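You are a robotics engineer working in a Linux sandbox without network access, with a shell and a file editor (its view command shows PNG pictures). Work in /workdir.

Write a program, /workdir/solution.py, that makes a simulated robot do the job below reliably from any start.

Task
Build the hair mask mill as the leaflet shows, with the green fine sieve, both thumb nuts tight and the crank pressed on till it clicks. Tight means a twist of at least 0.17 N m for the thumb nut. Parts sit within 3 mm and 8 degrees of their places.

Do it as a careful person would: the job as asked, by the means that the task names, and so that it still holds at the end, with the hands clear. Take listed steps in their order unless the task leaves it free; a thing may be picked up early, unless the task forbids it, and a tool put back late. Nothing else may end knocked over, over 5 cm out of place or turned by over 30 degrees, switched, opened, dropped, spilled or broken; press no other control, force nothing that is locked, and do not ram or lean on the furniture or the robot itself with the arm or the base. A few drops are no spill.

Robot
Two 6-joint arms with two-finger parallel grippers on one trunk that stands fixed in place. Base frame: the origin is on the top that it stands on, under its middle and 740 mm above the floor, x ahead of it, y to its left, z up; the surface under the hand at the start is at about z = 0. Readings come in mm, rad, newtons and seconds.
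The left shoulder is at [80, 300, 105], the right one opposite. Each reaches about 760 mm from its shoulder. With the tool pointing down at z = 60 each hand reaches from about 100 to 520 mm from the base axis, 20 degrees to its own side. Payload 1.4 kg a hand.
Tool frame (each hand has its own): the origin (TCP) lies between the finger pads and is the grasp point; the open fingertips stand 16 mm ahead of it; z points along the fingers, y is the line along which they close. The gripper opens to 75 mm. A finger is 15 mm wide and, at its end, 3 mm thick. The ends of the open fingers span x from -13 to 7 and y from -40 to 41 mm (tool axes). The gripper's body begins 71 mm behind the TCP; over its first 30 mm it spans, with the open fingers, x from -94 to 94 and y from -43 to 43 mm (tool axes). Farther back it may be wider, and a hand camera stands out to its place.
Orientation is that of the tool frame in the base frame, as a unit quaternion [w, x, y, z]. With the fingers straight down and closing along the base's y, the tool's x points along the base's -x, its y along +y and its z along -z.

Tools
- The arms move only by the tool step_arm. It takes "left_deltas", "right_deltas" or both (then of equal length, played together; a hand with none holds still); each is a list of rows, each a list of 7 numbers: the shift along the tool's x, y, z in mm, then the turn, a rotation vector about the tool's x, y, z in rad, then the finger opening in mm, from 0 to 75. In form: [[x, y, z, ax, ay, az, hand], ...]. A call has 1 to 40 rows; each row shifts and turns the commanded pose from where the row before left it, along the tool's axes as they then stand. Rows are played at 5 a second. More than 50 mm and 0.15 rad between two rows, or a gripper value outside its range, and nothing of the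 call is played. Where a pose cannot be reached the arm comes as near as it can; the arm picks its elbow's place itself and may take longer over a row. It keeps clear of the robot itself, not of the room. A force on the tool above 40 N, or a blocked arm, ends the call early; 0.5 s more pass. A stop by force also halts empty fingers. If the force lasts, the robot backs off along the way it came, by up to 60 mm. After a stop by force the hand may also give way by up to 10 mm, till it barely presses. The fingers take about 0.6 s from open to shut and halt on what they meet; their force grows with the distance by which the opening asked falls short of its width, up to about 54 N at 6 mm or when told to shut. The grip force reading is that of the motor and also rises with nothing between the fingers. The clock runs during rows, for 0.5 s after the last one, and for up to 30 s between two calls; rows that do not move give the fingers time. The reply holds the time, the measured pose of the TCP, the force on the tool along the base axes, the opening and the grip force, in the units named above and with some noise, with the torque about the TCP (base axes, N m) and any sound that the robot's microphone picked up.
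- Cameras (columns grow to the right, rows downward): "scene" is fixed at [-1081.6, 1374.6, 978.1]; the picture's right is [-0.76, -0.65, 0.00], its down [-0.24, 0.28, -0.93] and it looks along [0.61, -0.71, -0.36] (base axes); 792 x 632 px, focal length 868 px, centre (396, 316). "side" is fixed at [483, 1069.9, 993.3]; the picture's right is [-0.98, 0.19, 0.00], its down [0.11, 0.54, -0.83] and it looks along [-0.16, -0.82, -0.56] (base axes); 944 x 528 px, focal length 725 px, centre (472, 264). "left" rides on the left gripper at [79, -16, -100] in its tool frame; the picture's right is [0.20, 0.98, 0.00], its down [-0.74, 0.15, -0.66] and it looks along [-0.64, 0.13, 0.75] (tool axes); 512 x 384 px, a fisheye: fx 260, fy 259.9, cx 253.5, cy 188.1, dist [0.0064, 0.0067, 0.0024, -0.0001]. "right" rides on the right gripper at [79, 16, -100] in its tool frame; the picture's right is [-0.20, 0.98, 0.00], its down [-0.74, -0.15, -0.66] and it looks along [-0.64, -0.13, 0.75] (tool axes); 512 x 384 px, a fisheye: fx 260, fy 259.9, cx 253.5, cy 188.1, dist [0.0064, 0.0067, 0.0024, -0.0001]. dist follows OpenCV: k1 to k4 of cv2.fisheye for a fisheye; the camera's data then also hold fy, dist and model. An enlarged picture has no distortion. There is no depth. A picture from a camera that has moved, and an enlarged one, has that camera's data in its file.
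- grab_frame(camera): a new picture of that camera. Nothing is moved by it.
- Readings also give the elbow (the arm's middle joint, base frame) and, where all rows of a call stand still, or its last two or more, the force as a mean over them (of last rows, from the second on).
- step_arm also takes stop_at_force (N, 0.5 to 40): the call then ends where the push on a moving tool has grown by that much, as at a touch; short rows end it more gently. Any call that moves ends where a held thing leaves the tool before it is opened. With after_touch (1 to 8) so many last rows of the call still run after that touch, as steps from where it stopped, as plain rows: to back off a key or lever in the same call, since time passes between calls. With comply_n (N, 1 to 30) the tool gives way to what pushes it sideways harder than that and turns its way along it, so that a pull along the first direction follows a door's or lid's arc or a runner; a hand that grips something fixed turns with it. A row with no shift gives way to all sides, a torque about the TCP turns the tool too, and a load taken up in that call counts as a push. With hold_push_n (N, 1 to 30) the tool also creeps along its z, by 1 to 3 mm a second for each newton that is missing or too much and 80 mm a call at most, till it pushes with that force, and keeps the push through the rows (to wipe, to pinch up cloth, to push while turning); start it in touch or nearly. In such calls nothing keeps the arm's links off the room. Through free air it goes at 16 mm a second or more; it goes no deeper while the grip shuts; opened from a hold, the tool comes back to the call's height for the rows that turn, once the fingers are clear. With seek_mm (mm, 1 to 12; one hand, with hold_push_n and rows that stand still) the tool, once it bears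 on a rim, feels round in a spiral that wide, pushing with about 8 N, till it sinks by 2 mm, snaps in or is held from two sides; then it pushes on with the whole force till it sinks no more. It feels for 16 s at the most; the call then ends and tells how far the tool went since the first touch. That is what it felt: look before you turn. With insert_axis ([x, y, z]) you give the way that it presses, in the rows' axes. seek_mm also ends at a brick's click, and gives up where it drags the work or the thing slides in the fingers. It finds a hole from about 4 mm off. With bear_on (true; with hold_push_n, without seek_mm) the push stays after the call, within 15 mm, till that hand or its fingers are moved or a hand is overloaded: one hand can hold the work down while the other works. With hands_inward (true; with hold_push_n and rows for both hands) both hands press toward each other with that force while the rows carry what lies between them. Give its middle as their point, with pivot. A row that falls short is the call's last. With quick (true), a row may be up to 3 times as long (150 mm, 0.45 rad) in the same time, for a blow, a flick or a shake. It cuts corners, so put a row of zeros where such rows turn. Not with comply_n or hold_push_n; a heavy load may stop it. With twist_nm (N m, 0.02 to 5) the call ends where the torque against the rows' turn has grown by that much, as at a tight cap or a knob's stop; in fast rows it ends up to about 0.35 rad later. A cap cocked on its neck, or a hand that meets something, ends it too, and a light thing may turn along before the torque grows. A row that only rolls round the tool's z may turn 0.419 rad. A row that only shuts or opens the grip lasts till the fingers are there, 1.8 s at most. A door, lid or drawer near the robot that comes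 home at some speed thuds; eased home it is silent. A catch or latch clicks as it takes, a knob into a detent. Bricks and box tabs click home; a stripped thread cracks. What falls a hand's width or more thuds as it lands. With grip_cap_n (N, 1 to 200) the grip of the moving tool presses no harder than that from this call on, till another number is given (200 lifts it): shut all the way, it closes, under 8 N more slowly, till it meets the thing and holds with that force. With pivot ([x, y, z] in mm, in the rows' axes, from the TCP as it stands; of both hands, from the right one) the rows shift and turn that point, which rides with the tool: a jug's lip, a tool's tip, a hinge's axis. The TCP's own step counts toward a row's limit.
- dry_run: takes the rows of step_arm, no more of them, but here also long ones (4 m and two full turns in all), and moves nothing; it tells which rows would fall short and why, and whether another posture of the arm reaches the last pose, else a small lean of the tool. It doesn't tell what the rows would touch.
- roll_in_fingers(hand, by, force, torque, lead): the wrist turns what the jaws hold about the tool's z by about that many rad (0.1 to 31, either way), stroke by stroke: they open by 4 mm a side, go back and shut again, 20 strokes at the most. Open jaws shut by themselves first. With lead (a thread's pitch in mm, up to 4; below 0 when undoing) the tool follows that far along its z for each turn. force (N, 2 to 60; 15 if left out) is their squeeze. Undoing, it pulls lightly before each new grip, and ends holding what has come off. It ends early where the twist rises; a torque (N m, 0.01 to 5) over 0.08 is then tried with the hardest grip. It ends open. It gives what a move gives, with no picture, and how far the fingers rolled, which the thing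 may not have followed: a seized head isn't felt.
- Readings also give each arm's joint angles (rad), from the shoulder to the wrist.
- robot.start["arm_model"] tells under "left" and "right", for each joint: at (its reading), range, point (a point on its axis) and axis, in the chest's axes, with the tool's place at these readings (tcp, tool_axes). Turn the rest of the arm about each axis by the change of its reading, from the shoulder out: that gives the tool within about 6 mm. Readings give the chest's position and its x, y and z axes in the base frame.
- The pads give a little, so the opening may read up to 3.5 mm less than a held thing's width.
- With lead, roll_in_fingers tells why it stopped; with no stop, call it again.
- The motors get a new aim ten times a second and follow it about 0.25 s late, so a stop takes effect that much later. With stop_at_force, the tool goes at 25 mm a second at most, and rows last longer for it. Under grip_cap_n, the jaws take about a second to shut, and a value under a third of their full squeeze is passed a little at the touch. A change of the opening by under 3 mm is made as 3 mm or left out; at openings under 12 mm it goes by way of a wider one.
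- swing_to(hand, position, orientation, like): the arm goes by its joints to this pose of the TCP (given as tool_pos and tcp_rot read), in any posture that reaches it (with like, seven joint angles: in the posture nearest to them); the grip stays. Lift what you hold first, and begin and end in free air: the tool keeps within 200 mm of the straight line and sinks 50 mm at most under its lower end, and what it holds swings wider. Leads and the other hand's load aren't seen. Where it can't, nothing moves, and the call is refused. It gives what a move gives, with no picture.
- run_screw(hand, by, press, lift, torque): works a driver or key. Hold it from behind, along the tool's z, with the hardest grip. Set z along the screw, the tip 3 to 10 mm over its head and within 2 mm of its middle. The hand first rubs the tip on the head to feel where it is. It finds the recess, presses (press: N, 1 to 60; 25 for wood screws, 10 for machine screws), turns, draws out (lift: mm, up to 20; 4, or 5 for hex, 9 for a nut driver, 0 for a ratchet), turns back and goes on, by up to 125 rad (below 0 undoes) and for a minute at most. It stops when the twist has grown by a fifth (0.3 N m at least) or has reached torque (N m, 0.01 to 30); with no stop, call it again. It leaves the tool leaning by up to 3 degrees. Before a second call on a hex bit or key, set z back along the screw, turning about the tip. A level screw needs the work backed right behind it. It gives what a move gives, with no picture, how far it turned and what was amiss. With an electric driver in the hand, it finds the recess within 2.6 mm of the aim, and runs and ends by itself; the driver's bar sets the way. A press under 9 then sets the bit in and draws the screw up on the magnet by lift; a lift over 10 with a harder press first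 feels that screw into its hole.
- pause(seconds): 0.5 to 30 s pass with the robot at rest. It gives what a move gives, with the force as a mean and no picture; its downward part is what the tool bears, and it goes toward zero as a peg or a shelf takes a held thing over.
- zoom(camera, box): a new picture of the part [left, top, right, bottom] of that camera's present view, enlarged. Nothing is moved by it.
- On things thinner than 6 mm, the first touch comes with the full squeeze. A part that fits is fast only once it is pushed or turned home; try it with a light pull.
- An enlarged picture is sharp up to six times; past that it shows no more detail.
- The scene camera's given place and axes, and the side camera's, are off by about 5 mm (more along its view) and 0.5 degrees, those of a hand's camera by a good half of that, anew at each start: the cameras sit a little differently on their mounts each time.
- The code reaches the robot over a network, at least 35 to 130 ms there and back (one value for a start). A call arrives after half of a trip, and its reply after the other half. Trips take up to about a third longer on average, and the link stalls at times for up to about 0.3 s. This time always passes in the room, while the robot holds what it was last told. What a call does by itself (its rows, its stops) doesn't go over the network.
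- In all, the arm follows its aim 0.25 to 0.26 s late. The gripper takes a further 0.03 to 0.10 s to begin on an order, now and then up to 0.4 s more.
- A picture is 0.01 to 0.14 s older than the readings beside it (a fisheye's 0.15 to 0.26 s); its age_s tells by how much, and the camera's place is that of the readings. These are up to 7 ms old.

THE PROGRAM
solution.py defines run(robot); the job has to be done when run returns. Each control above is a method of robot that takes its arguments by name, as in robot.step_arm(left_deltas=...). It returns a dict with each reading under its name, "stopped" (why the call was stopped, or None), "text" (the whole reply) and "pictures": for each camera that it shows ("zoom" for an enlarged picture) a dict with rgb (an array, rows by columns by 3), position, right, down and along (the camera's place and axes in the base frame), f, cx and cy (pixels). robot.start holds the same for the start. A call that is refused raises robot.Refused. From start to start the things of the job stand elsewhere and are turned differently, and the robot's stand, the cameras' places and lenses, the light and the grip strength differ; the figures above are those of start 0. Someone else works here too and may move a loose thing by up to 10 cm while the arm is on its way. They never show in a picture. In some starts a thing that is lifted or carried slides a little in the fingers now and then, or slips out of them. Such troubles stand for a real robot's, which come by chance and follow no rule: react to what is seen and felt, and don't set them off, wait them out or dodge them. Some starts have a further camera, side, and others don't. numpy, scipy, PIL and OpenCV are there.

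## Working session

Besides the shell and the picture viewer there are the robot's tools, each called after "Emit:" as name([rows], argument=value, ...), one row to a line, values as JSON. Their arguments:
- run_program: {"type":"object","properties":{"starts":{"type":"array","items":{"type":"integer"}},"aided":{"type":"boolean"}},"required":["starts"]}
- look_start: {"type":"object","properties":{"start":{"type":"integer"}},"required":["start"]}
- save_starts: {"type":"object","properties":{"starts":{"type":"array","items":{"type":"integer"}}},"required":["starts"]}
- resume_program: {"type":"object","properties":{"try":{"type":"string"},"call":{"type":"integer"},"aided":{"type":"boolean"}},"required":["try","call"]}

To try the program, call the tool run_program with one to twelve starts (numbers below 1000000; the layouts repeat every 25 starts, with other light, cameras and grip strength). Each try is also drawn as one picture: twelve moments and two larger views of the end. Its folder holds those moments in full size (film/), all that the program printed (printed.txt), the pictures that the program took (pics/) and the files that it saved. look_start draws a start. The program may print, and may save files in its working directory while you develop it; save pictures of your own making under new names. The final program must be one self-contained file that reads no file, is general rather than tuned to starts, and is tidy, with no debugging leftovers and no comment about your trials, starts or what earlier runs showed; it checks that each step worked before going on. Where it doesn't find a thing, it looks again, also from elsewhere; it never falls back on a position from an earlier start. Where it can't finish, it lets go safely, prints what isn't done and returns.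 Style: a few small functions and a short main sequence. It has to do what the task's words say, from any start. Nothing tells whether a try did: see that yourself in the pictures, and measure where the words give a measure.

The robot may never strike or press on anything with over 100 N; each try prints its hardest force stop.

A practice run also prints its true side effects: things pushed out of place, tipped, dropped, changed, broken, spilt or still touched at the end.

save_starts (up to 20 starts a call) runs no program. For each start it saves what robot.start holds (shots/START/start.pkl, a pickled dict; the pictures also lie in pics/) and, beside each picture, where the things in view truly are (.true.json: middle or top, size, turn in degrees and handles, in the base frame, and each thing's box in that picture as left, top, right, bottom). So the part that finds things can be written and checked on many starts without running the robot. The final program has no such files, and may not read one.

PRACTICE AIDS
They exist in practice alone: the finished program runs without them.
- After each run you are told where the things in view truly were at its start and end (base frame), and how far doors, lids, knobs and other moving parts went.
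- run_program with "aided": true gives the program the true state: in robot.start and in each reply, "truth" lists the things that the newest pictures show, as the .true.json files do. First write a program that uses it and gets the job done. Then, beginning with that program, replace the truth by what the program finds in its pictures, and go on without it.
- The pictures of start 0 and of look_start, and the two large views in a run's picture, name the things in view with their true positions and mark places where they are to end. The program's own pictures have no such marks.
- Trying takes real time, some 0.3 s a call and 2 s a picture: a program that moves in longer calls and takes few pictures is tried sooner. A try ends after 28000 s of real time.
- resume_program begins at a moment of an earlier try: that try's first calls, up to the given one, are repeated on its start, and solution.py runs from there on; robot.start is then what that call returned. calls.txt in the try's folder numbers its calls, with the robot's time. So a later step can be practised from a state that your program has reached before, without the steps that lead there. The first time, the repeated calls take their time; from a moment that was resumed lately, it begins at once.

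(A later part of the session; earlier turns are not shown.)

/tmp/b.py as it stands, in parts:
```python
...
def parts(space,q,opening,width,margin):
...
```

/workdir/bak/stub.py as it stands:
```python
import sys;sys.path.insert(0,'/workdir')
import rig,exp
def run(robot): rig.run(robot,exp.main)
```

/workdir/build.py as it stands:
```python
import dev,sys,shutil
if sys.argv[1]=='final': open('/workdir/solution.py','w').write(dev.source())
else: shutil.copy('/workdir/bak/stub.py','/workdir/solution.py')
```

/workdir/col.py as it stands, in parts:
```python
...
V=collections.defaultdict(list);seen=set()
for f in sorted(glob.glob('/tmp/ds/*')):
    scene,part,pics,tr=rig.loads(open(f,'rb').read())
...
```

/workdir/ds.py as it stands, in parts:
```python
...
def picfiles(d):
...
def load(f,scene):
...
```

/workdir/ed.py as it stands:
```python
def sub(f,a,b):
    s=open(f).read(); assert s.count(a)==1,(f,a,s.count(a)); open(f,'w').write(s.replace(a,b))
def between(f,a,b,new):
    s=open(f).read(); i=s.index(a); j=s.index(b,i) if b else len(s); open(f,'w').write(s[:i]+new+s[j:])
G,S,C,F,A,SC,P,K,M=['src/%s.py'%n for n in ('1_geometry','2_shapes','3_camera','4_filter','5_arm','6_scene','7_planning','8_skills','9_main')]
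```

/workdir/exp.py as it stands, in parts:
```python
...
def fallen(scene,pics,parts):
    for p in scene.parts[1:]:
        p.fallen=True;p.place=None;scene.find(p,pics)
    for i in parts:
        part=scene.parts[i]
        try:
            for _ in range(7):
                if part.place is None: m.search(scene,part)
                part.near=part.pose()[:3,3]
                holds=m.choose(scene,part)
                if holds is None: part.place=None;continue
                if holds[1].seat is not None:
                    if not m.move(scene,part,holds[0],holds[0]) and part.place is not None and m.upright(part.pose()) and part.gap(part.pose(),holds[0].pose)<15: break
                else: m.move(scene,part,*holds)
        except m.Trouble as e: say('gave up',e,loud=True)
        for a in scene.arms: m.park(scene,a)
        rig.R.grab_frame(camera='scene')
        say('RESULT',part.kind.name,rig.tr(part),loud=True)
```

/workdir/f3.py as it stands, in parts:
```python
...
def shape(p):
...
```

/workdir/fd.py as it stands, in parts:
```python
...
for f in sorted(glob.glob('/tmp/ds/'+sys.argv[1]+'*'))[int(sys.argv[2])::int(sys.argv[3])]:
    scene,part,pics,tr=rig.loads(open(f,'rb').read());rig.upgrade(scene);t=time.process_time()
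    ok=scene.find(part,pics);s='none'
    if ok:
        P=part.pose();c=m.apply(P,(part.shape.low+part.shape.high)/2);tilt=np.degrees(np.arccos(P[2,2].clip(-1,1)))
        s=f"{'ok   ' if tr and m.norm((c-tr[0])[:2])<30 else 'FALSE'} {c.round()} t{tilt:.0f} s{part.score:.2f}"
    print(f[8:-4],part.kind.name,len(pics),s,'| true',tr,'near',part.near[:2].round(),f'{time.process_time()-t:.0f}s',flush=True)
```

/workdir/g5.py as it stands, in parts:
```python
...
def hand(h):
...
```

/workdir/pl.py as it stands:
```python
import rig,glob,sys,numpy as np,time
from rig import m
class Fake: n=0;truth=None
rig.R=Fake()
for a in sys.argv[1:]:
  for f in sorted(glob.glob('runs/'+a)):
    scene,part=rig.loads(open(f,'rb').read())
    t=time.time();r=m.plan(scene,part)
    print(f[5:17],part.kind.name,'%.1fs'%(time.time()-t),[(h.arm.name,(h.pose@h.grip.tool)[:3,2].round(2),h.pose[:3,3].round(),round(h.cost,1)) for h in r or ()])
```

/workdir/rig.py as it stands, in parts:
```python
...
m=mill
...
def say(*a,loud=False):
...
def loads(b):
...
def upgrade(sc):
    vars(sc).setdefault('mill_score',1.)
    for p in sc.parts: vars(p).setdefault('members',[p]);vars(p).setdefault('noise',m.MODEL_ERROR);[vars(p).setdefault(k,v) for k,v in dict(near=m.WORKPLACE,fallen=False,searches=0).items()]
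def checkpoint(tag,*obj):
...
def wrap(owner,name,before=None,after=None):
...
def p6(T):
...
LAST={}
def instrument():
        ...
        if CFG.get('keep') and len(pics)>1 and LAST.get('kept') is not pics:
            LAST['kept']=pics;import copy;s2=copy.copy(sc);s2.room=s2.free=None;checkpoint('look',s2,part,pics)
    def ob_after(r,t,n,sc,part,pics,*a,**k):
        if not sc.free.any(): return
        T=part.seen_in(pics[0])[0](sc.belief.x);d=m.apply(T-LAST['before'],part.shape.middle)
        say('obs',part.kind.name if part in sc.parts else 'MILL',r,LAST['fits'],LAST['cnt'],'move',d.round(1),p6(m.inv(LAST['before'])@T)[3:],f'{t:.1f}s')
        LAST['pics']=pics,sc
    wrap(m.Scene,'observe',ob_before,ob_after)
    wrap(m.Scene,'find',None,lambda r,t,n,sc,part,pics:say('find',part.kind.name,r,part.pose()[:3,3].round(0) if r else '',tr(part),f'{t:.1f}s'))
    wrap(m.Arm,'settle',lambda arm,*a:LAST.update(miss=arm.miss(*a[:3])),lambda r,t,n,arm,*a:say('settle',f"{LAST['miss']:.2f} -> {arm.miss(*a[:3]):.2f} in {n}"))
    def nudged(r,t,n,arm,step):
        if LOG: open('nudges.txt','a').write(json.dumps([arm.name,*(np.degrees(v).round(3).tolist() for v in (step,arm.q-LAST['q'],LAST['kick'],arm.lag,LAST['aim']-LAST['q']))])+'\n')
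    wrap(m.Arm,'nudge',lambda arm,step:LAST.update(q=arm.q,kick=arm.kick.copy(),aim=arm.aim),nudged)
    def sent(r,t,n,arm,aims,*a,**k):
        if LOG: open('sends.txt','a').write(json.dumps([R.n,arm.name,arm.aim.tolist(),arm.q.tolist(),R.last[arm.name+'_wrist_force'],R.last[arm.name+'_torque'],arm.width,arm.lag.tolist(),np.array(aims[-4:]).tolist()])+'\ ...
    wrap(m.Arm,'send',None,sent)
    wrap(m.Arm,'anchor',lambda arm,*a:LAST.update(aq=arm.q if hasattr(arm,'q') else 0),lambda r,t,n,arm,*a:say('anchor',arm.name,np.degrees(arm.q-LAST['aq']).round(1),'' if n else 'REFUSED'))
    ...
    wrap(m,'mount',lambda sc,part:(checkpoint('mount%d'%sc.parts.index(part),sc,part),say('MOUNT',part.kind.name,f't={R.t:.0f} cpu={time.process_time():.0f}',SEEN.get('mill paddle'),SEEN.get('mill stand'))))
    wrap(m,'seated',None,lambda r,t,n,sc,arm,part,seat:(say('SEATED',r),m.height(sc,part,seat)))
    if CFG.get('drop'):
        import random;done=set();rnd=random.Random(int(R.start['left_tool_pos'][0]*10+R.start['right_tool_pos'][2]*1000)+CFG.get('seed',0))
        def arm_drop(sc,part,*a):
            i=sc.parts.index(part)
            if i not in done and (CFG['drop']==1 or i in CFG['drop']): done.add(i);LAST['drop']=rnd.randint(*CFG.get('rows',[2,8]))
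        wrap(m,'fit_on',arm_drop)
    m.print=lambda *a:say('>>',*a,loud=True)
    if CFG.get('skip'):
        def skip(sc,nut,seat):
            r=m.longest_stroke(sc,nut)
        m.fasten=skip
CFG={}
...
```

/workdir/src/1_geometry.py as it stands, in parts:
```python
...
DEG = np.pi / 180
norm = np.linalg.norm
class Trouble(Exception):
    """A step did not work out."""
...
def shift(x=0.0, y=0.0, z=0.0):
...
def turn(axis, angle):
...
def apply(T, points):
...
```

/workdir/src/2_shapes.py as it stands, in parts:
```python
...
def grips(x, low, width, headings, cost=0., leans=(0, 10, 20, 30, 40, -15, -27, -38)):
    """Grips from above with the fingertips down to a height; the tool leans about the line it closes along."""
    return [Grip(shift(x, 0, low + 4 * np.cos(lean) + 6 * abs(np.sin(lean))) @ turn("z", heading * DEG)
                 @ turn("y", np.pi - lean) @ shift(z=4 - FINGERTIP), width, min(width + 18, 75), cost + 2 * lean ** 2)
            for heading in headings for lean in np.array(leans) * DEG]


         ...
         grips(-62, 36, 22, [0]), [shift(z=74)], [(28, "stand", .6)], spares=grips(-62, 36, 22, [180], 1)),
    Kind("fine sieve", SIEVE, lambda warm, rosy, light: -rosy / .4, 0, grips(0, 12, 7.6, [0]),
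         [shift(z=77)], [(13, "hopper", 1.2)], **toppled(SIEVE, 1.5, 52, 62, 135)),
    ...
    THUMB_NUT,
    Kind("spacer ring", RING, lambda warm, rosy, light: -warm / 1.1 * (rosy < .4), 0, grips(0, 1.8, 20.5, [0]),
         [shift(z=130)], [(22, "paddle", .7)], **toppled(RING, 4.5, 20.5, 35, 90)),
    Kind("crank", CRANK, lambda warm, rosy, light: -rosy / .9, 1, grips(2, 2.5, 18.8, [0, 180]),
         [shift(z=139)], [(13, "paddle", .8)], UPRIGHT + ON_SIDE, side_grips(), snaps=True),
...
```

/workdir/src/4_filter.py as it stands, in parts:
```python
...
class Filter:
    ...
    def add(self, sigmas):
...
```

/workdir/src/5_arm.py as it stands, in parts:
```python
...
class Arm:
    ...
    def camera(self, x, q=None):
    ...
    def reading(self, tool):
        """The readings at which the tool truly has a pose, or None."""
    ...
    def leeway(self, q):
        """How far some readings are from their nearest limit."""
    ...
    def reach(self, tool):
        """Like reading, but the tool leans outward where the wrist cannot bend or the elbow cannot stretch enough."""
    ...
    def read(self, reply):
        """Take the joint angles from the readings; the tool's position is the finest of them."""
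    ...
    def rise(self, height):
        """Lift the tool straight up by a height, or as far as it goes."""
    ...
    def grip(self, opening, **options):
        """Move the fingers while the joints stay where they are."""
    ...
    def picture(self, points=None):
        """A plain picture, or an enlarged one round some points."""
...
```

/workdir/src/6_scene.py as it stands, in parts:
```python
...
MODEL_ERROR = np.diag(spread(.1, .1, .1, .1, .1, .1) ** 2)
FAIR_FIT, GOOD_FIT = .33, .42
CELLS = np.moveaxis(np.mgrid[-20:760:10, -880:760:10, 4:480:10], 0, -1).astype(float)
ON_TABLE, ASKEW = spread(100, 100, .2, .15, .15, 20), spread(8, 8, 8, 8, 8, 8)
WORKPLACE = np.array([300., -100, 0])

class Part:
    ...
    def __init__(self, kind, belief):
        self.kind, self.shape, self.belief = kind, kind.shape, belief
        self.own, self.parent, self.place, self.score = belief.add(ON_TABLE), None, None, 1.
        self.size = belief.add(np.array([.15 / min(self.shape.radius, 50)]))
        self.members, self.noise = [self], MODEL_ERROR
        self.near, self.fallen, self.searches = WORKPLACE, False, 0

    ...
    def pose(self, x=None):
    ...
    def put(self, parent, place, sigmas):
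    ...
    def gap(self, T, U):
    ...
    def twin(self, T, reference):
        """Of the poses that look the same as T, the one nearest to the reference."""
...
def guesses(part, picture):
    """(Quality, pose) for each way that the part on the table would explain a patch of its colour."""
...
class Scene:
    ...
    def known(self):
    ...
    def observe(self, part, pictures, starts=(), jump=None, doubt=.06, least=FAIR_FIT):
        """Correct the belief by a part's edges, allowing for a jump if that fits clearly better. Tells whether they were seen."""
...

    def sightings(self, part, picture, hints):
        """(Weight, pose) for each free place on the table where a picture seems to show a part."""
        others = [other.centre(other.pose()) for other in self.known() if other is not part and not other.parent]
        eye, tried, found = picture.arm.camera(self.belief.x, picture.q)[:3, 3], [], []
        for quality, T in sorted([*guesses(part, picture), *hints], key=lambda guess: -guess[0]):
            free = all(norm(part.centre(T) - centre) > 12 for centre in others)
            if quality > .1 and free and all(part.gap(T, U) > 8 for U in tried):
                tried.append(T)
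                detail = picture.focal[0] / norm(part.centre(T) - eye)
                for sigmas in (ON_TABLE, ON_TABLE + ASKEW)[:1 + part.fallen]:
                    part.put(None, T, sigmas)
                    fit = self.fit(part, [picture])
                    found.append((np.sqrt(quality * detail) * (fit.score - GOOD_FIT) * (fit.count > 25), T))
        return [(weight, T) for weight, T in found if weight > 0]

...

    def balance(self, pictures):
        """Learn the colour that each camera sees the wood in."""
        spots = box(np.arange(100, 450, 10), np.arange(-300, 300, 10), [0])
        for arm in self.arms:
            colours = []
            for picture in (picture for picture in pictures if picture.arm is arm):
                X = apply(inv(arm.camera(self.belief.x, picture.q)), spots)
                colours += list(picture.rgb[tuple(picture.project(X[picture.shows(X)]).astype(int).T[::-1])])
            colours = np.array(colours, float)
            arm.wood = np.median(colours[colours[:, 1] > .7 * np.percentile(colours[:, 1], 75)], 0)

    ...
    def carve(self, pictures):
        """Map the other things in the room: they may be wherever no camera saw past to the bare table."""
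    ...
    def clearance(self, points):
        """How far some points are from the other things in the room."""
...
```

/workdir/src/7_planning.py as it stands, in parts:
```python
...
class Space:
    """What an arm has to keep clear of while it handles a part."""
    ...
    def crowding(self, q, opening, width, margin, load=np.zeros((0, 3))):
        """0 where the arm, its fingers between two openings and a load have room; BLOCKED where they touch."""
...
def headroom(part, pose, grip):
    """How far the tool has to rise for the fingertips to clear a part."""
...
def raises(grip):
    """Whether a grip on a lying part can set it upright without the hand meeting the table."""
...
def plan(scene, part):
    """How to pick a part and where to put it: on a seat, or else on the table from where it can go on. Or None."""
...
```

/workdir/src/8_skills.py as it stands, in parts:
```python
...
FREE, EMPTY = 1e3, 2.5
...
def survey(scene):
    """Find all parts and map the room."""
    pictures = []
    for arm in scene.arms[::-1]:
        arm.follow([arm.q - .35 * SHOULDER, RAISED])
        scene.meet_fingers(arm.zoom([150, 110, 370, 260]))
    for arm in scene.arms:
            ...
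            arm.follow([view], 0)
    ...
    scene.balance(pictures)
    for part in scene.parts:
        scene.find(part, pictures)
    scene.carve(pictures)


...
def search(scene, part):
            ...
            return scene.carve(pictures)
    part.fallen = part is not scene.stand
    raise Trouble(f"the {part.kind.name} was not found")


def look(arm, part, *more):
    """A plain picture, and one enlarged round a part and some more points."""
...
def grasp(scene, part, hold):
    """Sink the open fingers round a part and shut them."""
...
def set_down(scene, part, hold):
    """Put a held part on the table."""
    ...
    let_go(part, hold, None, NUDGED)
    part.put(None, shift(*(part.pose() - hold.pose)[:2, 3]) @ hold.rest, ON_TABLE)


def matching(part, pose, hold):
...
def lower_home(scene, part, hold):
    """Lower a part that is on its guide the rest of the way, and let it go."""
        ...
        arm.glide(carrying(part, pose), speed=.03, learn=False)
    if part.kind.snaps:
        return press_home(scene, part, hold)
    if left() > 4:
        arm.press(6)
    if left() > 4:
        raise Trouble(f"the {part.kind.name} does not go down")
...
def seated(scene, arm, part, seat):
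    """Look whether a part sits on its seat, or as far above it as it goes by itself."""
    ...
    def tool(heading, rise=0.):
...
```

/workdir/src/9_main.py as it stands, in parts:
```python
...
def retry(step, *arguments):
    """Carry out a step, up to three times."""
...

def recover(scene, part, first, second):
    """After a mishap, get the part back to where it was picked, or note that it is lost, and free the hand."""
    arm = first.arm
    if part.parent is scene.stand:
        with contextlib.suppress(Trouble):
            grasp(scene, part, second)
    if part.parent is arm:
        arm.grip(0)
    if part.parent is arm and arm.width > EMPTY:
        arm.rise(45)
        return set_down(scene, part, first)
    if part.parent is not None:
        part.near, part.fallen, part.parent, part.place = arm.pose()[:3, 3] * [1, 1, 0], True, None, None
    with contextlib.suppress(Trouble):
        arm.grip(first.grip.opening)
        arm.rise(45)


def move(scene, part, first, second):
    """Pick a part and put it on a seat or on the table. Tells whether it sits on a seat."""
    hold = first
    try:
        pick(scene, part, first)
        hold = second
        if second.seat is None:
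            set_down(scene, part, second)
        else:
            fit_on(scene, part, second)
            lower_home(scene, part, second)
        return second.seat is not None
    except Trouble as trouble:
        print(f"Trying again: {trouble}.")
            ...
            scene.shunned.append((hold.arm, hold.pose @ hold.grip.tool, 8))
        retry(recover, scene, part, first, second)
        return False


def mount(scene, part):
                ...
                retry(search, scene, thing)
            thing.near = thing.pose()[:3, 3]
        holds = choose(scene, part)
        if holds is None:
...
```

View /workdir/pics/a.png

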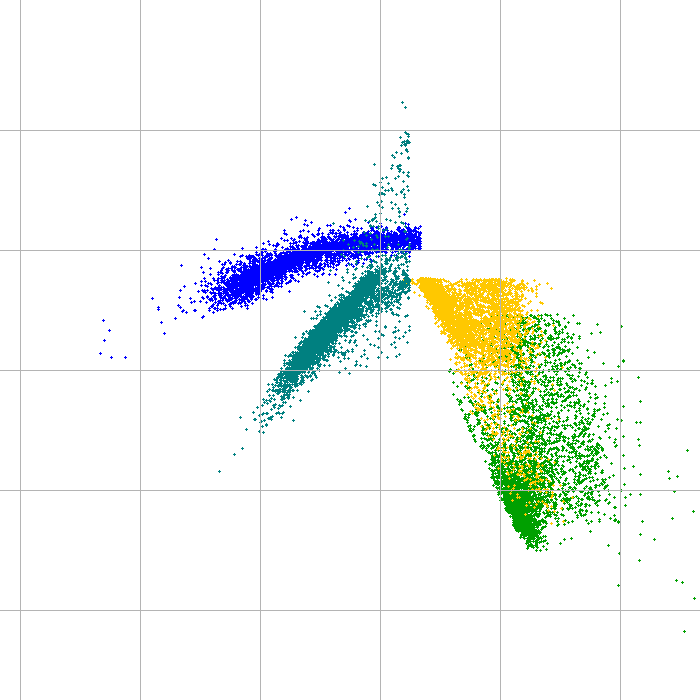

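```bash
cd /workdir && cat > sv.py <<'E'
"""survey regression: find all parts again in the survey pictures of rig runs"""
import rig,glob,sys,re,json,time,numpy as np,ds
from rig import m
for d in sorted(sum((glob.glob('runs/'+a+'*') for a in sys.argv[3:]),[]))[int(sys.argv[1])::int(sys.argv[2])]:
    ck=glob.glob(d+'/ck/*mount1.pkl')
    if not ck: continue
    scene,_=rig.loads(open(ck[0],'rb').read());rig.upgrade(scene);F=ds.picfiles(d);n=int(ck[0].split('/')[-1][:4])
    pics=[ds.load(F[c],scene) for c in sorted(F) if c<=n and 'zoom' not in F[c]][:14]
    old=[None if p.place is None else p.pose() for p in scene.parts];scene.room[:]=99;t=time.process_time();out=[]
    for p in scene.parts: p.place=None
    for p in scene.parts: scene.find(p,pics)
    for i,p in enumerate(scene.parts):
        ref=[T for T,q in zip(old,scene.parts) if q.kind is p.kind and T is not None]
        e=min((m.norm((p.pose()-T)[:3,3]) for T in ref),default=-1) if p.place is not None else 999
        out.append(f"{e:3.0f}{'*' if old[i] is None else ' '}")
    print(d[5:],*out,f'{time.process_time()-t:.0f}s',flush=True)
E
cat > /tmp/e.py <<'E'
from ed import *
sub(S,'lambda warm, rosy, light: -rosy / .4, 0,','lambda warm, rosy, light: (.3 * np.minimum(warm, 0) - rosy) / .35 * (warm > -.75), 0,\n        ')
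sub(S,'lambda warm, rosy, light: -warm / 1.1 * (rosy < .4), 0,','lambda warm, rosy, light: -warm / 1.1 * (rosy < .4) * (rosy > .3 + .4 * warm), 0,\n        ')
sub(S,'lambda warm, rosy, light: -rosy / .9, 1,','lambda warm, rosy, light: -rosy / .9 * (warm > -.75), 1,')
sub(SC,'self.near, self.fallen, self.searches = WORKPLACE, False, 0','self.near, self.fallen, self.searches, self.refuted = WORKPLACE, False, 0, []')
between(SC,'    def sightings(','    def balance(','''    def likelihood(self, part, centre):
        """How likely a part is to be at a place: not among the other things, not far off, and not where it was missed."""
        remoteness = norm((centre - part.near)[:2]) / 250 * (part.searches > 0)
        doubts = sum(norm(centre - place) < 35 for place in part.refuted) + (self.clearance(centre[None])[0] < 0)
        return .2 ** doubts / (1 + remoteness ** 2)

    def sightings(self, part, picture, hints):
        """(Weight, pose) for each place on the table where a picture seems to show a part and no other part explains it."""
        others = cKDTree(np.vstack([apply(other.pose(), other.shape.points) for other in self.known()
                                    if other not in (part, self.stand)] + [[0, 0, -99]]))
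        eye, tried, found = picture.arm.camera(self.belief.x, picture.q)[:3, 3], [], []
        for quality, T in sorted([*guesses(part, picture), *hints], key=lambda guess: -guess[0]):
            free = part is self.stand or others.query(np.linspace(eye, part.centre(T), 150), distance_upper_bound=7)[0].min() > 6
            if quality > .1 and free and all(part.gap(T, U) > 8 for U in tried):
                tried.append(T)
                trust = np.sqrt(quality * picture.focal[0] / norm(part.centre(T) - eye)) * self.likelihood(part, part.centre(T))
                for sigmas in (ON_TABLE, ON_TABLE + ASKEW)[:1 + part.fallen]:
                    part.put(None, T, sigmas)
                    fit = self.fit(part, [picture])
                    found.append((trust * (fit.score - GOOD_FIT) * (fit.count > 25), T))
        return [(weight, T) for weight, T in found if weight > 0]

    def find(self, part, pictures, least=0):
        """Search pictures for a part on the table and take the place that they agree on most, if it has some least weight."""
        hints, near = [], max(12, .4 * part.shape.radius)
        if part.place is not None:
            centre = part.centre(part.pose())
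            hints = [(.3, part.pose())] + [(.25, shift(*(centre - part.centre(rest))[:2]) @ rest) for rest in part.rests]
        found = [self.sightings(part, picture, hints) for picture in pictures]
        ranked = [(weight + sum(max((w for w, U in some if part.gap(T, U) < near), default=0) for some in found), k, T)
                  for k, some in enumerate(found) for weight, T in some]
        weight, first, T = max(ranked, key=lambda entry: entry[0], default=(0, None, None))
        part.place, part.score = None, 1.
        self.weight = weight
        if weight > least:
            part.put(None, part.twin(T, turn("z", -90 * DEG)) if part is self.stand else T, ON_TABLE)
            for k in sorted(range(len(pictures)), key=lambda k: (k != first, not found[k])):
                self.observe(part, [pictures[k]], [U for _, U in found[k]], ASKEW if part.fallen and k == first else None)
        return weight > least

''')
sub('rig.py','fallen=False,searches=0)','fallen=False,searches=0,refuted=[])')
sub('rig.py',"lambda r,t,n,sc,part,pics:say('find'","lambda r,t,n,sc,part,pics,*a:say('find'")
sub('fd.py',"s{part.score:.2f}","s{part.score:.2f} w{scene.weight:.3f}")
sub('fd.py',"t=time.process_time()\n","t=time.process_time();part.searches+=1\n")
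E
./r /tmp/e.py; (./r fd.py 04 0 2 > /tmp/a0.txt & ./r fd.py 04 1 2 > /tmp/a1.txt; wait); sort /tmp/a0.txt /tmp/a1.txt > /tmp/new.txt; grep -v "hopper 21" /tmp/new.txt | cut -c1-125
```

```text
048_305_0251 bridge bar 2 ok    [371.  39.   2.] t7 s0.75 w0.581 | true ([370.0, 44.0, 5.0], '0') near [339.  30.] 1s
048_305_0262 bridge bar 4 ok    [370.  40.   5.] t0 s0.54 w1.259 | true ([370.0, 44.0, 5.0], '0') near [372.  39.] 1s
048_316_0294 thumb nut 2 ok    [439. -33.   7.] t0 s0.63 w0.562 | true ([449.0, -33.0, 7.0], '0') near [437. -29.] 1s
048_316_0850 crank 2 ok    [217. 153.  19.] t0 s0.53 w0.383 | true ([229.0, 154.0, 19.0], '0') near [186. 131.] 1s
048_322_0094 hopper 2 ok    [ 330. -349.   23.] t0 s0.40 w0.207 | true ([323.0, -353.0, 23.0], '0') near [ 296. -295.] 0s
049_401_0070 cup 2 ok    [ 330. -109.   20.] t3 s0.64 w0.561 | true ([309.0, -111.0, 29.0], '0') near [273. -68.] 1s
049_401_0139 hopper 2 ok    [ 429. -262.   23.] t0 s0.46 w0.313 | true ([408.0, -269.0, 23.0], '0') near [ 376. -237.] 1s
049_401_0218 fine sieve 2 ok    [412. -81.  13.] t0 s0.69 w0.443 | true ([394.0, -91.0, 13.0], '0') near [386. -97.] 2s
049_401_0237 fine sieve 4 none | true ([394.0, -91.0, 13.0], '0') near [426. 480.] 1s
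049_401_0261 fine sieve 7 ok    [413. -82.  13.] t0 s0.55 w0.208 | true ([394.0, -91.0, 13.0], '0') near [442. 179.] 3s
049_401_0306 fine sieve 14 ok    [412. -83.  13.] t0 s0.44 w0.321 | true ([394.0, -91.0, 13.0], '0') near [ 790. -276.] 7s
049_402_0069 cup 2 ok    [479.  13.  27.] t86 s0.67 w0.449 | true ([493.0, 9.0, 27.0], '86') near [327. -32.] 1s
049_404_0084 cup 2 ok    [ 209. -153.   27.] t86 s0.72 w0.556 | true ([216.0, -149.0, 27.0], '86') near [257. -27.] 1s
049_404_0207 hopper 2 ok    [164. -52.  23.] t0 s0.52 w0.328 | true ([174.0, -47.0, 23.0], '0') near [114. -84.] 1s
049_404_0293 fine sieve 2 ok    [ 402. -115.   13.] t0 s0.58 w0.461 | true ([411.0, -111.0, 13.0], '0') near [ 405. -132.] 1s
049_404_0365 paddle 2 ok    [ 319. -243.   15.] t100 s0.36 w0.212 | true ([326.0, -236.0, 10.0], '100') near [ 366. -287.] 1s
049_404_0458 bridge bar 2 ok    [ 365. -187.    5.] t0 s0.69 w0.955 | true ([373.0, -183.0, 5.0], '0') near [ 376. -186.] 1s
049_404_0550 thumb nut 2 ok    [250. 180.   7.] t0 s0.63 w0.791 | true ([257.0, 184.0, 7.0], '180') near [217. 115.] 2s
049_404_0685 thumb nut 2 FALSE [478. -55.   7.] t180 s0.52 w0.064 | true ([331.0, -62.0, 143.0], '0') near [320.  55.] 1s
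049_404_0692 thumb nut 4 FALSE [474. -49.  11.] t90 s0.72 w0.199 | true ([331.0, -62.0, 143.0], '0') near [473. -47.] 2s
049_404_0709 thumb nut 7 FALSE [386. 288.  11.] t90 s0.50 w0.025 | true ([331.0, 58.0, 143.0], '0') near [478. -55.] 4s
049_404_0769 thumb nut 14 FALSE [385. 290.  11.] t90 s0.44 w0.032 | true ([331.0, 58.0, 143.0], '0') near [470. -36.] 9s
049_406_0069 cup 2 ok    [208. -15.  27.] t86 s0.61 w0.790 | true ([212.0, -11.0, 27.0], '86') near [297. -45.] 1s
049_406_0166 hopper 2 ok    [ 303. -234.   23.] t0 s0.64 w0.028 | true ([306.0, -230.0, 23.0], '0') near [ 289. -201.] 1s
049_406_0190 hopper 4 ok    [ 268. -328.   23.] t0 s0.70 w0.358 | true ([271.0, -323.0, 23.0], '0') near [ 303. -235.] 2s
049_406_0285 fine sieve 2 FALSE [-152.  -52.   10.] t146 s0.71 w0.006 | true ([331.0, -1.0, 67.0], '180') near [300. -38.] 1s
049_406_0302 fine sieve 4 FALSE [ 615. -251.   11.] t135 s0.47 w0.077 | true ([331.0, -1.0, 67.0], '180') near [ 576. -271.] 
049_406_0322 fine sieve 7 FALSE [ 617. -254.   11.] t135 s0.44 w0.085 | true ([331.0, -1.0, 67.0], '180') near [ 618. -237.] 
049_406_0366 fine sieve 14 FALSE [472.  40.  10.] t135 s0.52 w0.074 | true ([331.0, -1.0, 67.0], '180') near [153.  65.] 5s
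049_408_0079 cup 2 ok    [ 464. -231.   27.] t86 s0.56 w0.428 | true ([462.0, -230.0, 27.0], '86') near [ 439. -259.] 1s
049_408_0086 cup 4 ok    [ 465. -231.   27.] t86 s0.58 w0.520 | true ([462.0, -230.0, 27.0], '86') near [ 460. -258.] 1s
049_408_0106 cup 7 ok    [ 465. -230.   27.] t86 s0.60 w0.747 | true ([462.0, -230.0, 27.0], '86') near [ 461. -259.] 2s
049_408_0142 cup 14 ok    [ 465. -231.   27.] t86 s0.65 w1.445 | true ([462.0, -230.0, 27.0], '86') near [ 461. -259.] 3s
049_410_0076 cup 2 ok    [ 445. -284.   29.] t0 s0.60 w0.542 | true ([451.0, -278.0, 29.0], '0') near [ 448. -272.] 1s
049_413_0069 cup 2 ok    [ 554. -395.   27.] t86 s0.67 w0.413 | true ([559.0, -396.0, 27.0], '86') near [ 397. -319.] 1s
049_413_0199 hopper 14 ok    [386. -75.  23.] t0 s0.57 w0.176 | true ([398.0, -78.0, 23.0], '0') near [256. -85.] 3s
049_413_0340 fine sieve 2 FALSE [355. 414.  11.] t135 s0.52 w0.016 | true ([-302.0, -396.0, -727.0], '0') near [233.  -8.] 1s
049_413_0369 fine sieve 4 FALSE [ 552. -171.   11.] t135 s0.41 w0.004 | true ([-302.0, -396.0, -727.0], '0') near [ 585. -283
049_413_0404 fine sieve 7 FALSE [ 546. -211.   11.] t135 s0.43 w0.002 | true ([-302.0, -396.0, -727.0], '0') near [182.  30.]
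049_413_0453 fine sieve 14 FALSE [342. 406.  11.] t135 s0.50 w0.010 | true ([-302.0, -396.0, -727.0], '0') near [183.  29.] 4
049_414_0080 cup 2 ok    [233. -75.  29.] t0 s0.51 w0.336 | true ([230.0, -74.0, 29.0], '0') near [226. -98.] 1s
049_415_0070 cup 2 ok    [502. 267.  27.] t86 s0.73 w0.714 | true ([509.0, 264.0, 27.0], '86') near [423. 260.] 1s
049_415_0232 hopper 2 ok    [ 330. -190.   23.] t0 s0.50 w0.354 | true ([337.0, -188.0, 23.0], '0') near [ 230. -208.] 1s
049_415_0317 fine sieve 2 ok    [163. -79.  11.] t141 s0.56 w0.407 | true ([170.0, -77.0, 11.0], '136') near [228. -53.] 1s
049_415_0336 fine sieve 4 ok    [162. -80.  11.] t141 s0.63 w0.774 | true ([170.0, -77.0, 11.0], '136') near [156. -81.] 2s
049_415_0452 paddle 2 ok    [ 469. -185.   15.] t100 s0.51 w0.273 | true ([475.0, -188.0, 10.0], '100') near [ 425. -119.] 1s
049_415_0459 paddle 4 ok    [ 471. -185.   15.] t100 s0.39 w0.548 | true ([475.0, -188.0, 10.0], '100') near [ 434. -178.] 2s
049_415_0475 paddle 7 ok    [ 470. -185.   15.] t100 s0.45 w0.622 | true ([475.0, -188.0, 10.0], '100') near [ 436. -179.] 3s
049_415_0515 paddle 14 ok    [ 469. -185.   15.] t100 s0.48 w1.230 | true ([475.0, -188.0, 10.0], '100') near [ 435. -178.] 6
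049_417_0070 cup 2 ok    [233.  51.  27.] t86 s0.73 w0.592 | true ([227.0, 52.0, 27.0], '86') near [255. -64.] 1s
049_417_0152 hopper 2 ok    [ 357. -454.   23.] t0 s0.47 w0.259 | true ([361.0, -446.0, 23.0], '0') near [ 332. -393.] 0s
049_420_0070 cup 2 ok    [ 480. -233.   27.] t86 s0.71 w0.594 | true ([472.0, -235.0, 27.0], '86') near [ 360. -236.] 1s
049_423_0071 cup 2 ok    [447. -55.  27.] t86 s0.71 w0.689 | true ([448.0, -61.0, 27.0], '86') near [376. -91.] 1s
```

```bash
cd /workdir && cat > /tmp/e.py <<'E'
from ed import *
sub(SC,'FAIR_FIT, GOOD_FIT = .33, .42\n','FAIR_FIT, GOOD_FIT = .33, .42\nCONVINCING = .12  # the least weight of sightings that put a part somewhere new\nSAME_PLACE = 35\n')
sub(SC,'norm(centre - place) < 35','norm(centre - place) < SAME_PLACE')
between(SC,'    def find(','    def balance(','''    def find(self, part, pictures, least=CONVINCING):
        """Search pictures for a part on the table and take the place that they agree on most. Tells whether there is one."""
        hints, near = [], max(12, .4 * part.shape.radius)
        if part.place is not None:
            centre = part.centre(part.pose())
            hints = [(.3, part.pose())] + [(.25, shift(*(centre - part.centre(rest))[:2]) @ rest) for rest in part.rests]
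        found = [self.sightings(part, picture, hints) for picture in pictures]
        ranked = [(weight + sum(max((w for w, U in some if part.gap(T, U) < near), default=0) for some in found), k, T)
                  for k, some in enumerate(found) for weight, T in some]
        weight, first, T = max(ranked, key=lambda entry: entry[0], default=(0, 0, np.eye(4)))
        part.place, part.score, self.weight = None, 1., weight
        if hints and norm(part.centre(T) - centre) > SAME_PLACE:
            part.refuted.append(centre)
        elif hints:
            least = 0
        if weight > least:
            part.put(None, part.twin(T, turn("z", -90 * DEG)) if part is self.stand else T, ON_TABLE)
            for k in sorted(range(len(pictures)), key=lambda k: (k != first, not found[k])):
                self.observe(part, [pictures[k]], [U for _, U in found[k]], ASKEW if part.fallen and k == first else None)
        return weight > least

''')
sub(K,'''    for part in scene.parts:
        scene.find(part, pictures)
''','''    for part in scene.parts:
        if scene.find(part, pictures):
            part.near = part.pose()[:3, 3]
''')
sub(K,'''    part.fallen = part is not scene.stand
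    raise Trouble(f"the {part.kind.name} was not found")
''','''    part.fallen = part is not scene.stand
    if not scene.find(part, pictures, least=0):
        raise Trouble(f"the {part.kind.name} was not found")
    scene.carve(pictures)
''')
sub(K,'''@ hold.rest, ON_TABLE)
''','''@ hold.rest, ON_TABLE)
    part.near = part.pose()[:3, 3]
''')
sub(M,'''            thing.near = thing.pose()[:3, 3]
''','')
sub(M,'''        if holds is None:
            part.place = None''','''        if holds is None:
            part.refuted.append(part.centre(part.pose()))
            part.place = None''')
between(M,'def recover(','def move(','''def recover(scene, part, first, second):
    """After a mishap, get the part back to where it was picked, or note that it is lost, and free the hand."""
    arm = first.arm
    if part.parent is scene.stand:
        with contextlib.suppress(Trouble):
            grasp(scene, part, second)
    if part.parent is arm:
        arm.grip(0)
    if part.parent is arm and arm.width > EMPTY:
        arm.rise(45)
        return set_down(scene, part, first)
    last = part.parent and part.pose()
    with contextlib.suppress(Trouble):
        arm.grip(first.grip.opening)
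        arm.rise(45)
    if part.parent and not dropped_home(scene, part, second, last):
        part.near, part.fallen, part.parent, part.place = last[:3, 3] * [1, 1, 0], True, None, None


def dropped_home(scene, part, hold, last):
    """Whether a part that left the fingers right over its seat has fallen onto it."""
    over = hold.seat is not None and norm((last - hold.pose)[:2, 3]) < 20 and scene.stand.place is not None
    return over and not part.kind.snaps and seated(scene, hold.arm, part, hold.seat)


''')
sub(M,'''            lower_home(scene, part, second)
        return second.seat is not None
''','''            lower_home(scene, part, second)
''')
sub(M,'''        retry(recover, scene, part, first, second)
        return False
''','''        retry(recover, scene, part, first, second)
    return part.parent is scene.stand
''')
sub(S,'cost + 2 * lean ** 2)','cost + 2 * lean ** 2 + (lean < -20 * DEG))')
sub(S,'''the tool leans about the line it closes along."""''','''the tool leans about the line it closes along.

    Leaning far back puts the camera straight over the part, from where heights are hard to judge.
    """''')
sub('rig.py',"lambda r,t,n,sc,part,pics,*a:say('find',part.kind.name,r,","lambda r,t,n,sc,part,pics,*a,**k:say('find',part.kind.name,r,'w%.2f'%sc.weight,")
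sub('sv.py',"for p in scene.parts: scene.find(p,pics)","W=[]\n    for p in scene.parts: scene.find(p,pics);W.append(scene.weight)")
sub('sv.py',"*out,","*out,np.round(W,1),")
E
./r /tmp/e.py; (./r sv.py 0 2 048 049 040 036 > /tmp/a0.txt 2>&1 & ./r sv.py 1 2 048 049 040 036 > /tmp/a1.txt 2>&1; wait); sort /tmp/a0.txt /tmp/a1.txt
```

```text
040_start218   1    0    0    0    0    0    0    0    0    0  [1.6 1.  0.5 1.9 0.6 2.4 3.  1.4 0.6 1.8] 25s
040_start220   1    2    2    1    1    2    1    1    1    2  [1.5 0.7 0.2 2.8 0.5 2.3 2.4 2.1 1.1 1.5] 23s
040_start223   1    1    0    0    0    1    0    0    0    1  [1.7 1.4 0.2 2.7 0.9 2.2 2.4 1.8 1.8 0.9] 22s
040_start232   1    1    1    1    1    1    1    2    1    1  [1.7 1.4 0.4 1.7 0.3 1.6 1.9 1.3 1.3 1. ] 20s
040_start236   0    0    1    1    1    1    1    1    1    1  [1.6 1.2 1.  1.8 0.8 2.2 2.  1.4 1.1 1.2] 22s
040_start237   0    1    0    1    1    0    1    0    1    1  [1.6 1.1 0.7 2.1 0.5 1.5 2.  2.  0.8 1.1] 21s
048_start300   3    2    2    1    2    2    2    1    2    2  [0.9 0.9 0.2 0.5 0.5 2.  2.8 1.7 0.3 1.3] 20s
048_start303   2    2    1    2    1    1    1    1    1    1  [0.7 0.6 0.3 0.4 0.8 1.  2.1 1.7 0.5 1.2] 17s
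048_start305   1    1    1    1    1    1    1    1    1    1  [1.8 1.1 0.4 1.9 0.6 2.5 2.1 1.7 0.9 1.2] 21s
048_start309   0    0    0    0    1    0    0    0    0    0  [1.4 1.1 0.4 2.3 0.7 2.4 2.1 1.5 1.3 1.4] 24s
048_start312   0    0    0    0    0    0    0    0    0    1  [1.8 1.  0.7 2.3 0.5 1.6 2.1 1.8 0.8 1.2] 21s
048_start316   1    2    1    1    2    1    1    1    1    1  [1.7 1.  0.5 1.4 0.8 2.6 1.8 1.8 1.1 1.4] 23s
048_start319   0    1    2    1    1    1    1    1    1    1  [1.5 1.1 0.4 1.1 0.7 2.5 2.4 2.1 0.8 1.3] 21s
048_start321   1    2    2    2    2    2    2    2    2    2  [1.  0.8 0.3 0.6 0.5 1.7 1.9 1.5 0.4 1.3] 20s
048_start322   0    0    0    0    0    0    0    0    1    0  [1.4 0.7 0.7 0.5 0.3 2.3 2.8 2.  0.8 1.1] 20s
048_start324   1    1    1    1    1    1    1    0    1    1  [1.8 1.6 0.4 1.6 0.6 2.3 2.3 2.1 1.3 1.2] 21s
049_start401   1    1    1    0    1    0    0    0    0    0  [1.9 0.9 0.3 1.3 0.5 2.  2.1 2.2 1.3 1.4] 21s
049_start402   1    1    1    1    1    1    1    1    1    1  [2.  1.2 0.1 1.6 0.6 2.3 2.8 1.  1.2 1.8] 21s
049_start404   1    1    0    1    0    1    1    1    1    0  [1.8 1.1 0.4 1.2 0.8 1.5 2.4 1.9 1.1 1.1] 21s
049_start406   0    0    0    1    0    0    1    1    0    1  [1.9 1.2 0.7 2.7 0.8 1.4 2.  0.9 1.4 1.4] 22s
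049_start408   1    2    2    2    2    1    1    1    1    1  [2.  1.4 0.4 1.4 0.6 2.5 1.8 1.6 1.2 1.3] 20s
049_start410   0    0    0    0    0    0    0    0    0    0  [2.  1.4 0.2 2.8 0.5 1.9 2.4 1.6 1.2 1.4] 21s
049_start413   0    1    0    0    0    0    0    0    0    0  [1.6 1.2 0.5 1.7 0.7 1.5 1.6 1.3 1.  1.7] 20s
049_start414   1    1    1    1    0    1    1    1    1    1  [0.9 1.4 0.3 1.4 0.4 2.  1.7 1.1 0.3 1.3] 18s
049_start415   1    0    1    1    1    0    1    0    1    0  [2.  1.1 0.8 2.2 0.8 2.1 2.4 1.9 0.8 1.4] 21s
049_start417   1    1    0    1    0    1    1    1    0    1  [1.7 1.8 0.3 1.3 0.8 1.6 2.7 1.5 0.5 1.7] 21s
049_start420   1    1    1    1    1    1    1    1    1    1  [1.6 1.  0.3 2.7 0.4 2.6 2.4 2.  1.1 1.7] 22s
049_start423   0    1    1    0    1    1    0    0    0    1  [1.9 1.4 0.4 2.8 1.  2.4 2.3 2.  1.7 1.1] 22s
```

```bash
cd /workdir && cat > /tmp/e.py <<'E'
from ed import *
sub(K,'        if scene.find(part, pictures):\n            part.near','        if scene.find(part, pictures, least=0):\n            part.near')
sub(M,'    if part.parent is scene.stand:\n        with','    if part.parent is scene.stand and not part.kind.snaps:\n        with')
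sub(M,'''    over = hold.seat is not None and norm((last - hold.pose)[:2, 3]) < 20 and scene.stand.place is not None
    return over and not part.kind.snaps and seated(scene, hold.arm, part, hold.seat)
''','''    if part.kind.snaps:
        return part.parent is scene.stand
    over = hold.seat is not None and scene.stand.place is not None and norm((last - hold.pose)[:2, 3]) < 20
    return over and seated(scene, hold.arm, part, hold.seat)
''')
E
./r /tmp/e.py; cat > pn.py <<'E'
import rig,glob,sys,time,numpy as np,itertools
from rig import m
class Fake: n=0;truth=None
rig.R=Fake()
scene,part,pics,tr=rig.loads(open(glob.glob('/tmp/ds/'+sys.argv[1]+'*')[0],'rb').read());rig.upgrade(scene)
print(scene.find(part,pics,0),rig.p6(part.pose()),part.pose()[:3,2]);scene.carve(pics)
for p in scene.known(): print(p.kind.name,p.pose()[:3,3].round(),end='; ')
print()
spaces={a:m.Space(scene,a,part) for a in scene.arms};pose=part.pose()
for arm in scene.arms:
  for g in part.kind.tumbles:
    out=[]
    for k in range(part.kind.folds or 24):
        T=pose@m.turn('z',2*np.pi*k/(part.kind.folds or 24));tool=T@g.tool
        if tool[2,2]>-.3: continue
        q=arm.reading(tool);lw=arm.leeway(q)
        qs=[arm.reach(m.shift(z=z)@tool) for z in np.linspace(0,m.headroom(part,T,g),3)]
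        c=[-1 if x is None else round(spaces[arm].crowding(x,g.opening,g.width,6)) for x in qs]
        if lw>-.1: out.append(f"z{tool[:3,2].round(1)} lw{np.degrees(lw):.0f} {c}")
    if out: print(arm.name,m.raises(g),*out[:4])
t=time.time();r=m.plan(scene,part);print(r and (r[0].cost,r[1].cost,r[1].pose[:3,3]),time.time()-t)
E
./r pn.py 049_415_0475; ./r pn.py 049_408_0106 | cut -c1-250
```

```text
True [ 434.3 -178.    17.   132.4  -12.1  111.1] [ 0.97 -0.18 -0.17]
stand [323.  49.   0.]; cup [324.  49.  15.]; hopper [323.  50.  74.]; fine sieve [323.  50.  77.]; paddle [ 434. -178.   17.]; bridge bar [191. 197.   0.]; thumb nut [223. -37.  -0.]; thumb nut [418. 139.  -0.]; spacer ring [ 478. -105.   -0.]; crank [423.  17.  10.]; 
right False z[-0.1  0.  -1. ] lw4 [90, 83, 72]
right False z[ 0.1 -0.  -1. ] lw29 [38, 38, 38]
None 0.8648686408996582
True [ 459.4 -258.7   24.9  -57.9   71.2   62.1] [0.2  0.98 0.07]
stand [334.  -1.   0.]; cup [ 459. -259.   25.]; hopper [ 411. -208.   -0.]; fine sieve [ 331. -432.    0.]; paddle [ 182. -415.   -0.]; bridge bar [194.  24.   0.]; thumb nut [484.  91.  -0.]; thumb nut [466. -69.  -0.]; spacer ring [ 185. -274.    
right True z[ 0.5 -0.8 -0.4] lw22 [58, 53, 45] z[ 0.4 -0.8 -0.5] lw22 [61, 56, 42] z[ 0.2 -0.7 -0.7] lw12 [64, 55, 12] z[ 0.  -0.7 -0.7] lw-2 [65, 57, 14]
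right True z[ 0.6 -0.7 -0.4] lw25 [55, 52, 41] z[ 0.4 -0.7 -0.6] lw36 [53, 51, 3] z[ 0.3 -0.6 -0.7] lw25 [59, 49, 9] z[ 0.1 -0.6 -0.8] lw10 [64, 22, 18]
right True z[-0.1 -0.4 -0.9] lw-0 [86, 42, 35] z[ 0.6 -0.6 -0.5] lw29 [55, 54, 39] z[ 0.5 -0.6 -0.7] lw40 [52, 47, 1] z[ 0.3 -0.5 -0.8] lw36 [55, 41, 4]
right True z[-0.1 -0.4 -0.9] lw-2 [-1, -1, -1]
right False z[-0.  -0.2 -1. ] lw12 [81, 48, 46] z[ 0.8 -0.4 -0.5] lw40 [54, 51, 36] z[ 0.6 -0.3 -0.7] lw51 [53, 44, 0] z[ 0.4 -0.3 -0.9] lw52 [49, 33, 0]
right False z[-0.  -0.2 -1. ] lw5 [67, 34, 34] z[ 0.8 -0.4 -0.5] lw0 [53, 50, 35] z[ 0.6 -0.3 -0.7] lw-2 [-1, -1, -1] z[ 0.4 -0.3 -0.9] lw-1 [-1, -1, -1]
right False z[ 0.  0. -1.] lw20 [74, 42, 42] z[-0.2  0.1 -1. ] lw-5 [87, 73, 61] z[ 0.8 -0.2 -0.5] lw34 [54, 54, 35] z[ 0.7 -0.1 -0.7] lw46 [53, 35, 0]
right False z[ 0.  0. -1.] lw11 [49, 16, 16] z[-0.2  0.1 -1. ] lw2 [71, 33, 27] z[ 0.8 -0.2 -0.5] lw9 [54, 53, 35] z[ 0.7 -0.1 -0.7] lw7 [52, 38, 0]
right False z[ 0.1  0.3 -1. ] lw29 [66, 34, 34] z[-0.2  0.3 -0.9] lw4 [80, 73, 62] z[ 0.9  0.1 -0.5] lw24 [54, 49, 35] z[ 0.7  0.1 -0.7] lw36 [49, 35, 1]
right False z[ 0.1  0.3 -1. ] lw17 [39, 2, 1] z[-0.2  0.3 -0.9] lw10 [48, 14, 12] z[ 0.9  0.1 -0.5] lw15 [52, 53, 39] z[ 0.7  0.1 -0.7] lw14 [53, 45, 1]
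right False z[ 0.1  0.7 -0.7] lw39 [38, 5, 5] z[-0.   0.7 -0.7] lw15 [50, 17, 17] z[ 0.8  0.5 -0.3] lw17 [50, 50, 40] z[ 0.7  0.6 -0.5] lw28 [50, 47, 1]
right False z[ 0.1  0.7 -0.7] lw27 [41, 1, 0] z[-0.   0.7 -0.7] lw19 [47, 7, 7] z[-0.2  0.8 -0.6] lw-2 [54, 11, 9] z[ 0.8  0.5 -0.3] lw22 [62, 48, 44]
right False z[ 0.2  0.8 -0.6] lw35 [37, 2, 2] z[-0.   0.8 -0.6] lw17 [49, 11, 11] z[ 0.6  0.7 -0.4] lw28 [51, 47, 2] z[ 0.5  0.7 -0.5] lw40 [48, 35, 0]
right False z[ 0.2  0.8 -0.6] lw30 [43, 35, 0] z[-0.   0.8 -0.6] lw21 [49, 2, 0] z[-0.2  0.8 -0.5] lw1 [63, 10, 3] z[ 0.6  0.7 -0.4] lw25 [60, 49, 42]
left True z[ 0.5 -0.8 -0.4] lw11 [58, 53, 45] z[ 0.4 -0.8 -0.5] lw4 [61, 56, 42] z[ 0.2 -0.7 -0.7] lw-2 [-1, -1, -1]
left True z[ 0.5 -0.8 -0.4] lw47 [57, 55, 36] z[ 0.4 -0.8 -0.5] lw38 [52, 41, 2] z[ 0.2 -0.7 -0.7] lw15 [43, 33, 1]
left True z[ 0.6 -0.7 -0.4] lw10 [55, 52, 41] z[ 0.4 -0.7 -0.6] lw3 [53, 51, 3] z[ 0.3 -0.6 -0.7] lw-3 [-1, -1, -1]
left True z[ 0.6 -0.7 -0.4] lw47 [56, 49, 36] z[ 0.4 -0.7 -0.6] lw31 [50, 37, 1] z[ 0.3 -0.6 -0.7] lw-0 [37, 33, 0]
left True z[ 0.6 -0.6 -0.5] lw9 [59, 57, 41] z[ 0.5 -0.6 -0.7] lw2 [52, 47, 1] z[ 0.3 -0.5 -0.8] lw-4 [-1, -1, -1]
left True z[ 0.6 -0.6 -0.5] lw40 [54, 50, 35] z[ 0.5 -0.6 -0.7] lw21 [48, 36, 1]
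left False z[ 0.8 -0.4 -0.5] lw5 [54, 51, 36] z[ 0.6 -0.3 -0.7] lw-2 [-1, -1, -1]
left False z[ 0.8 -0.4 -0.5] lw23 [53, 50, 35]
left False z[ 0.8 -0.2 -0.5] lw-1 [-1, -1, -1]
None 1.441612958908081
```

```bash
cd /workdir && cat > /tmp/e.py <<'E'
from ed import *
between('rig.py',"        def arm_drop(","    m.print=",'''        when={i:rnd.choices(['no','fit_on','thread'],CFG.get('odds',[0,1,0]))[0] for i in range(10)};say('drops',when)
        def arm_drop(name):
            def f(sc,part,*a):
                i=sc.parts.index(part)
                if i not in done and when[i]==name and (CFG['drop']==1 or i in CFG['drop']): done.add(i);LAST['drop']=rnd.randint(*CFG.get('rows',[2,8])) if name=='fit_on' else 2
            return f
        wrap(m,'fit_on',arm_drop('fit_on'));wrap(m,'thread',arm_drop('thread'))
    wrap(m,'dropped_home',None,lambda r,*a:say('>> dropped_home',r,LAST.get('fits')))
''')
E
./r /tmp/e.py; echo '{"skip":0,"keep":0,"drop":[3,4,5,6,7,8,9],"rows":[3,10],"seed":2,"odds":[3,4,2]}' > cfg.json; ./r build.py stub; ./r pl.py "048_start300/ck/*mount6*" | tail -3
```

```text
048_start300 thumb nut 1.0s [('right', array([ 0.11,  0.14, -0.98]), array([373.,  29.,  -0.]), np.float64(0.1)), ('right', array([ 0.17,  0.  , -0.99]), array([ 333., -263.,  130.]), np.float64(1.2))]
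```

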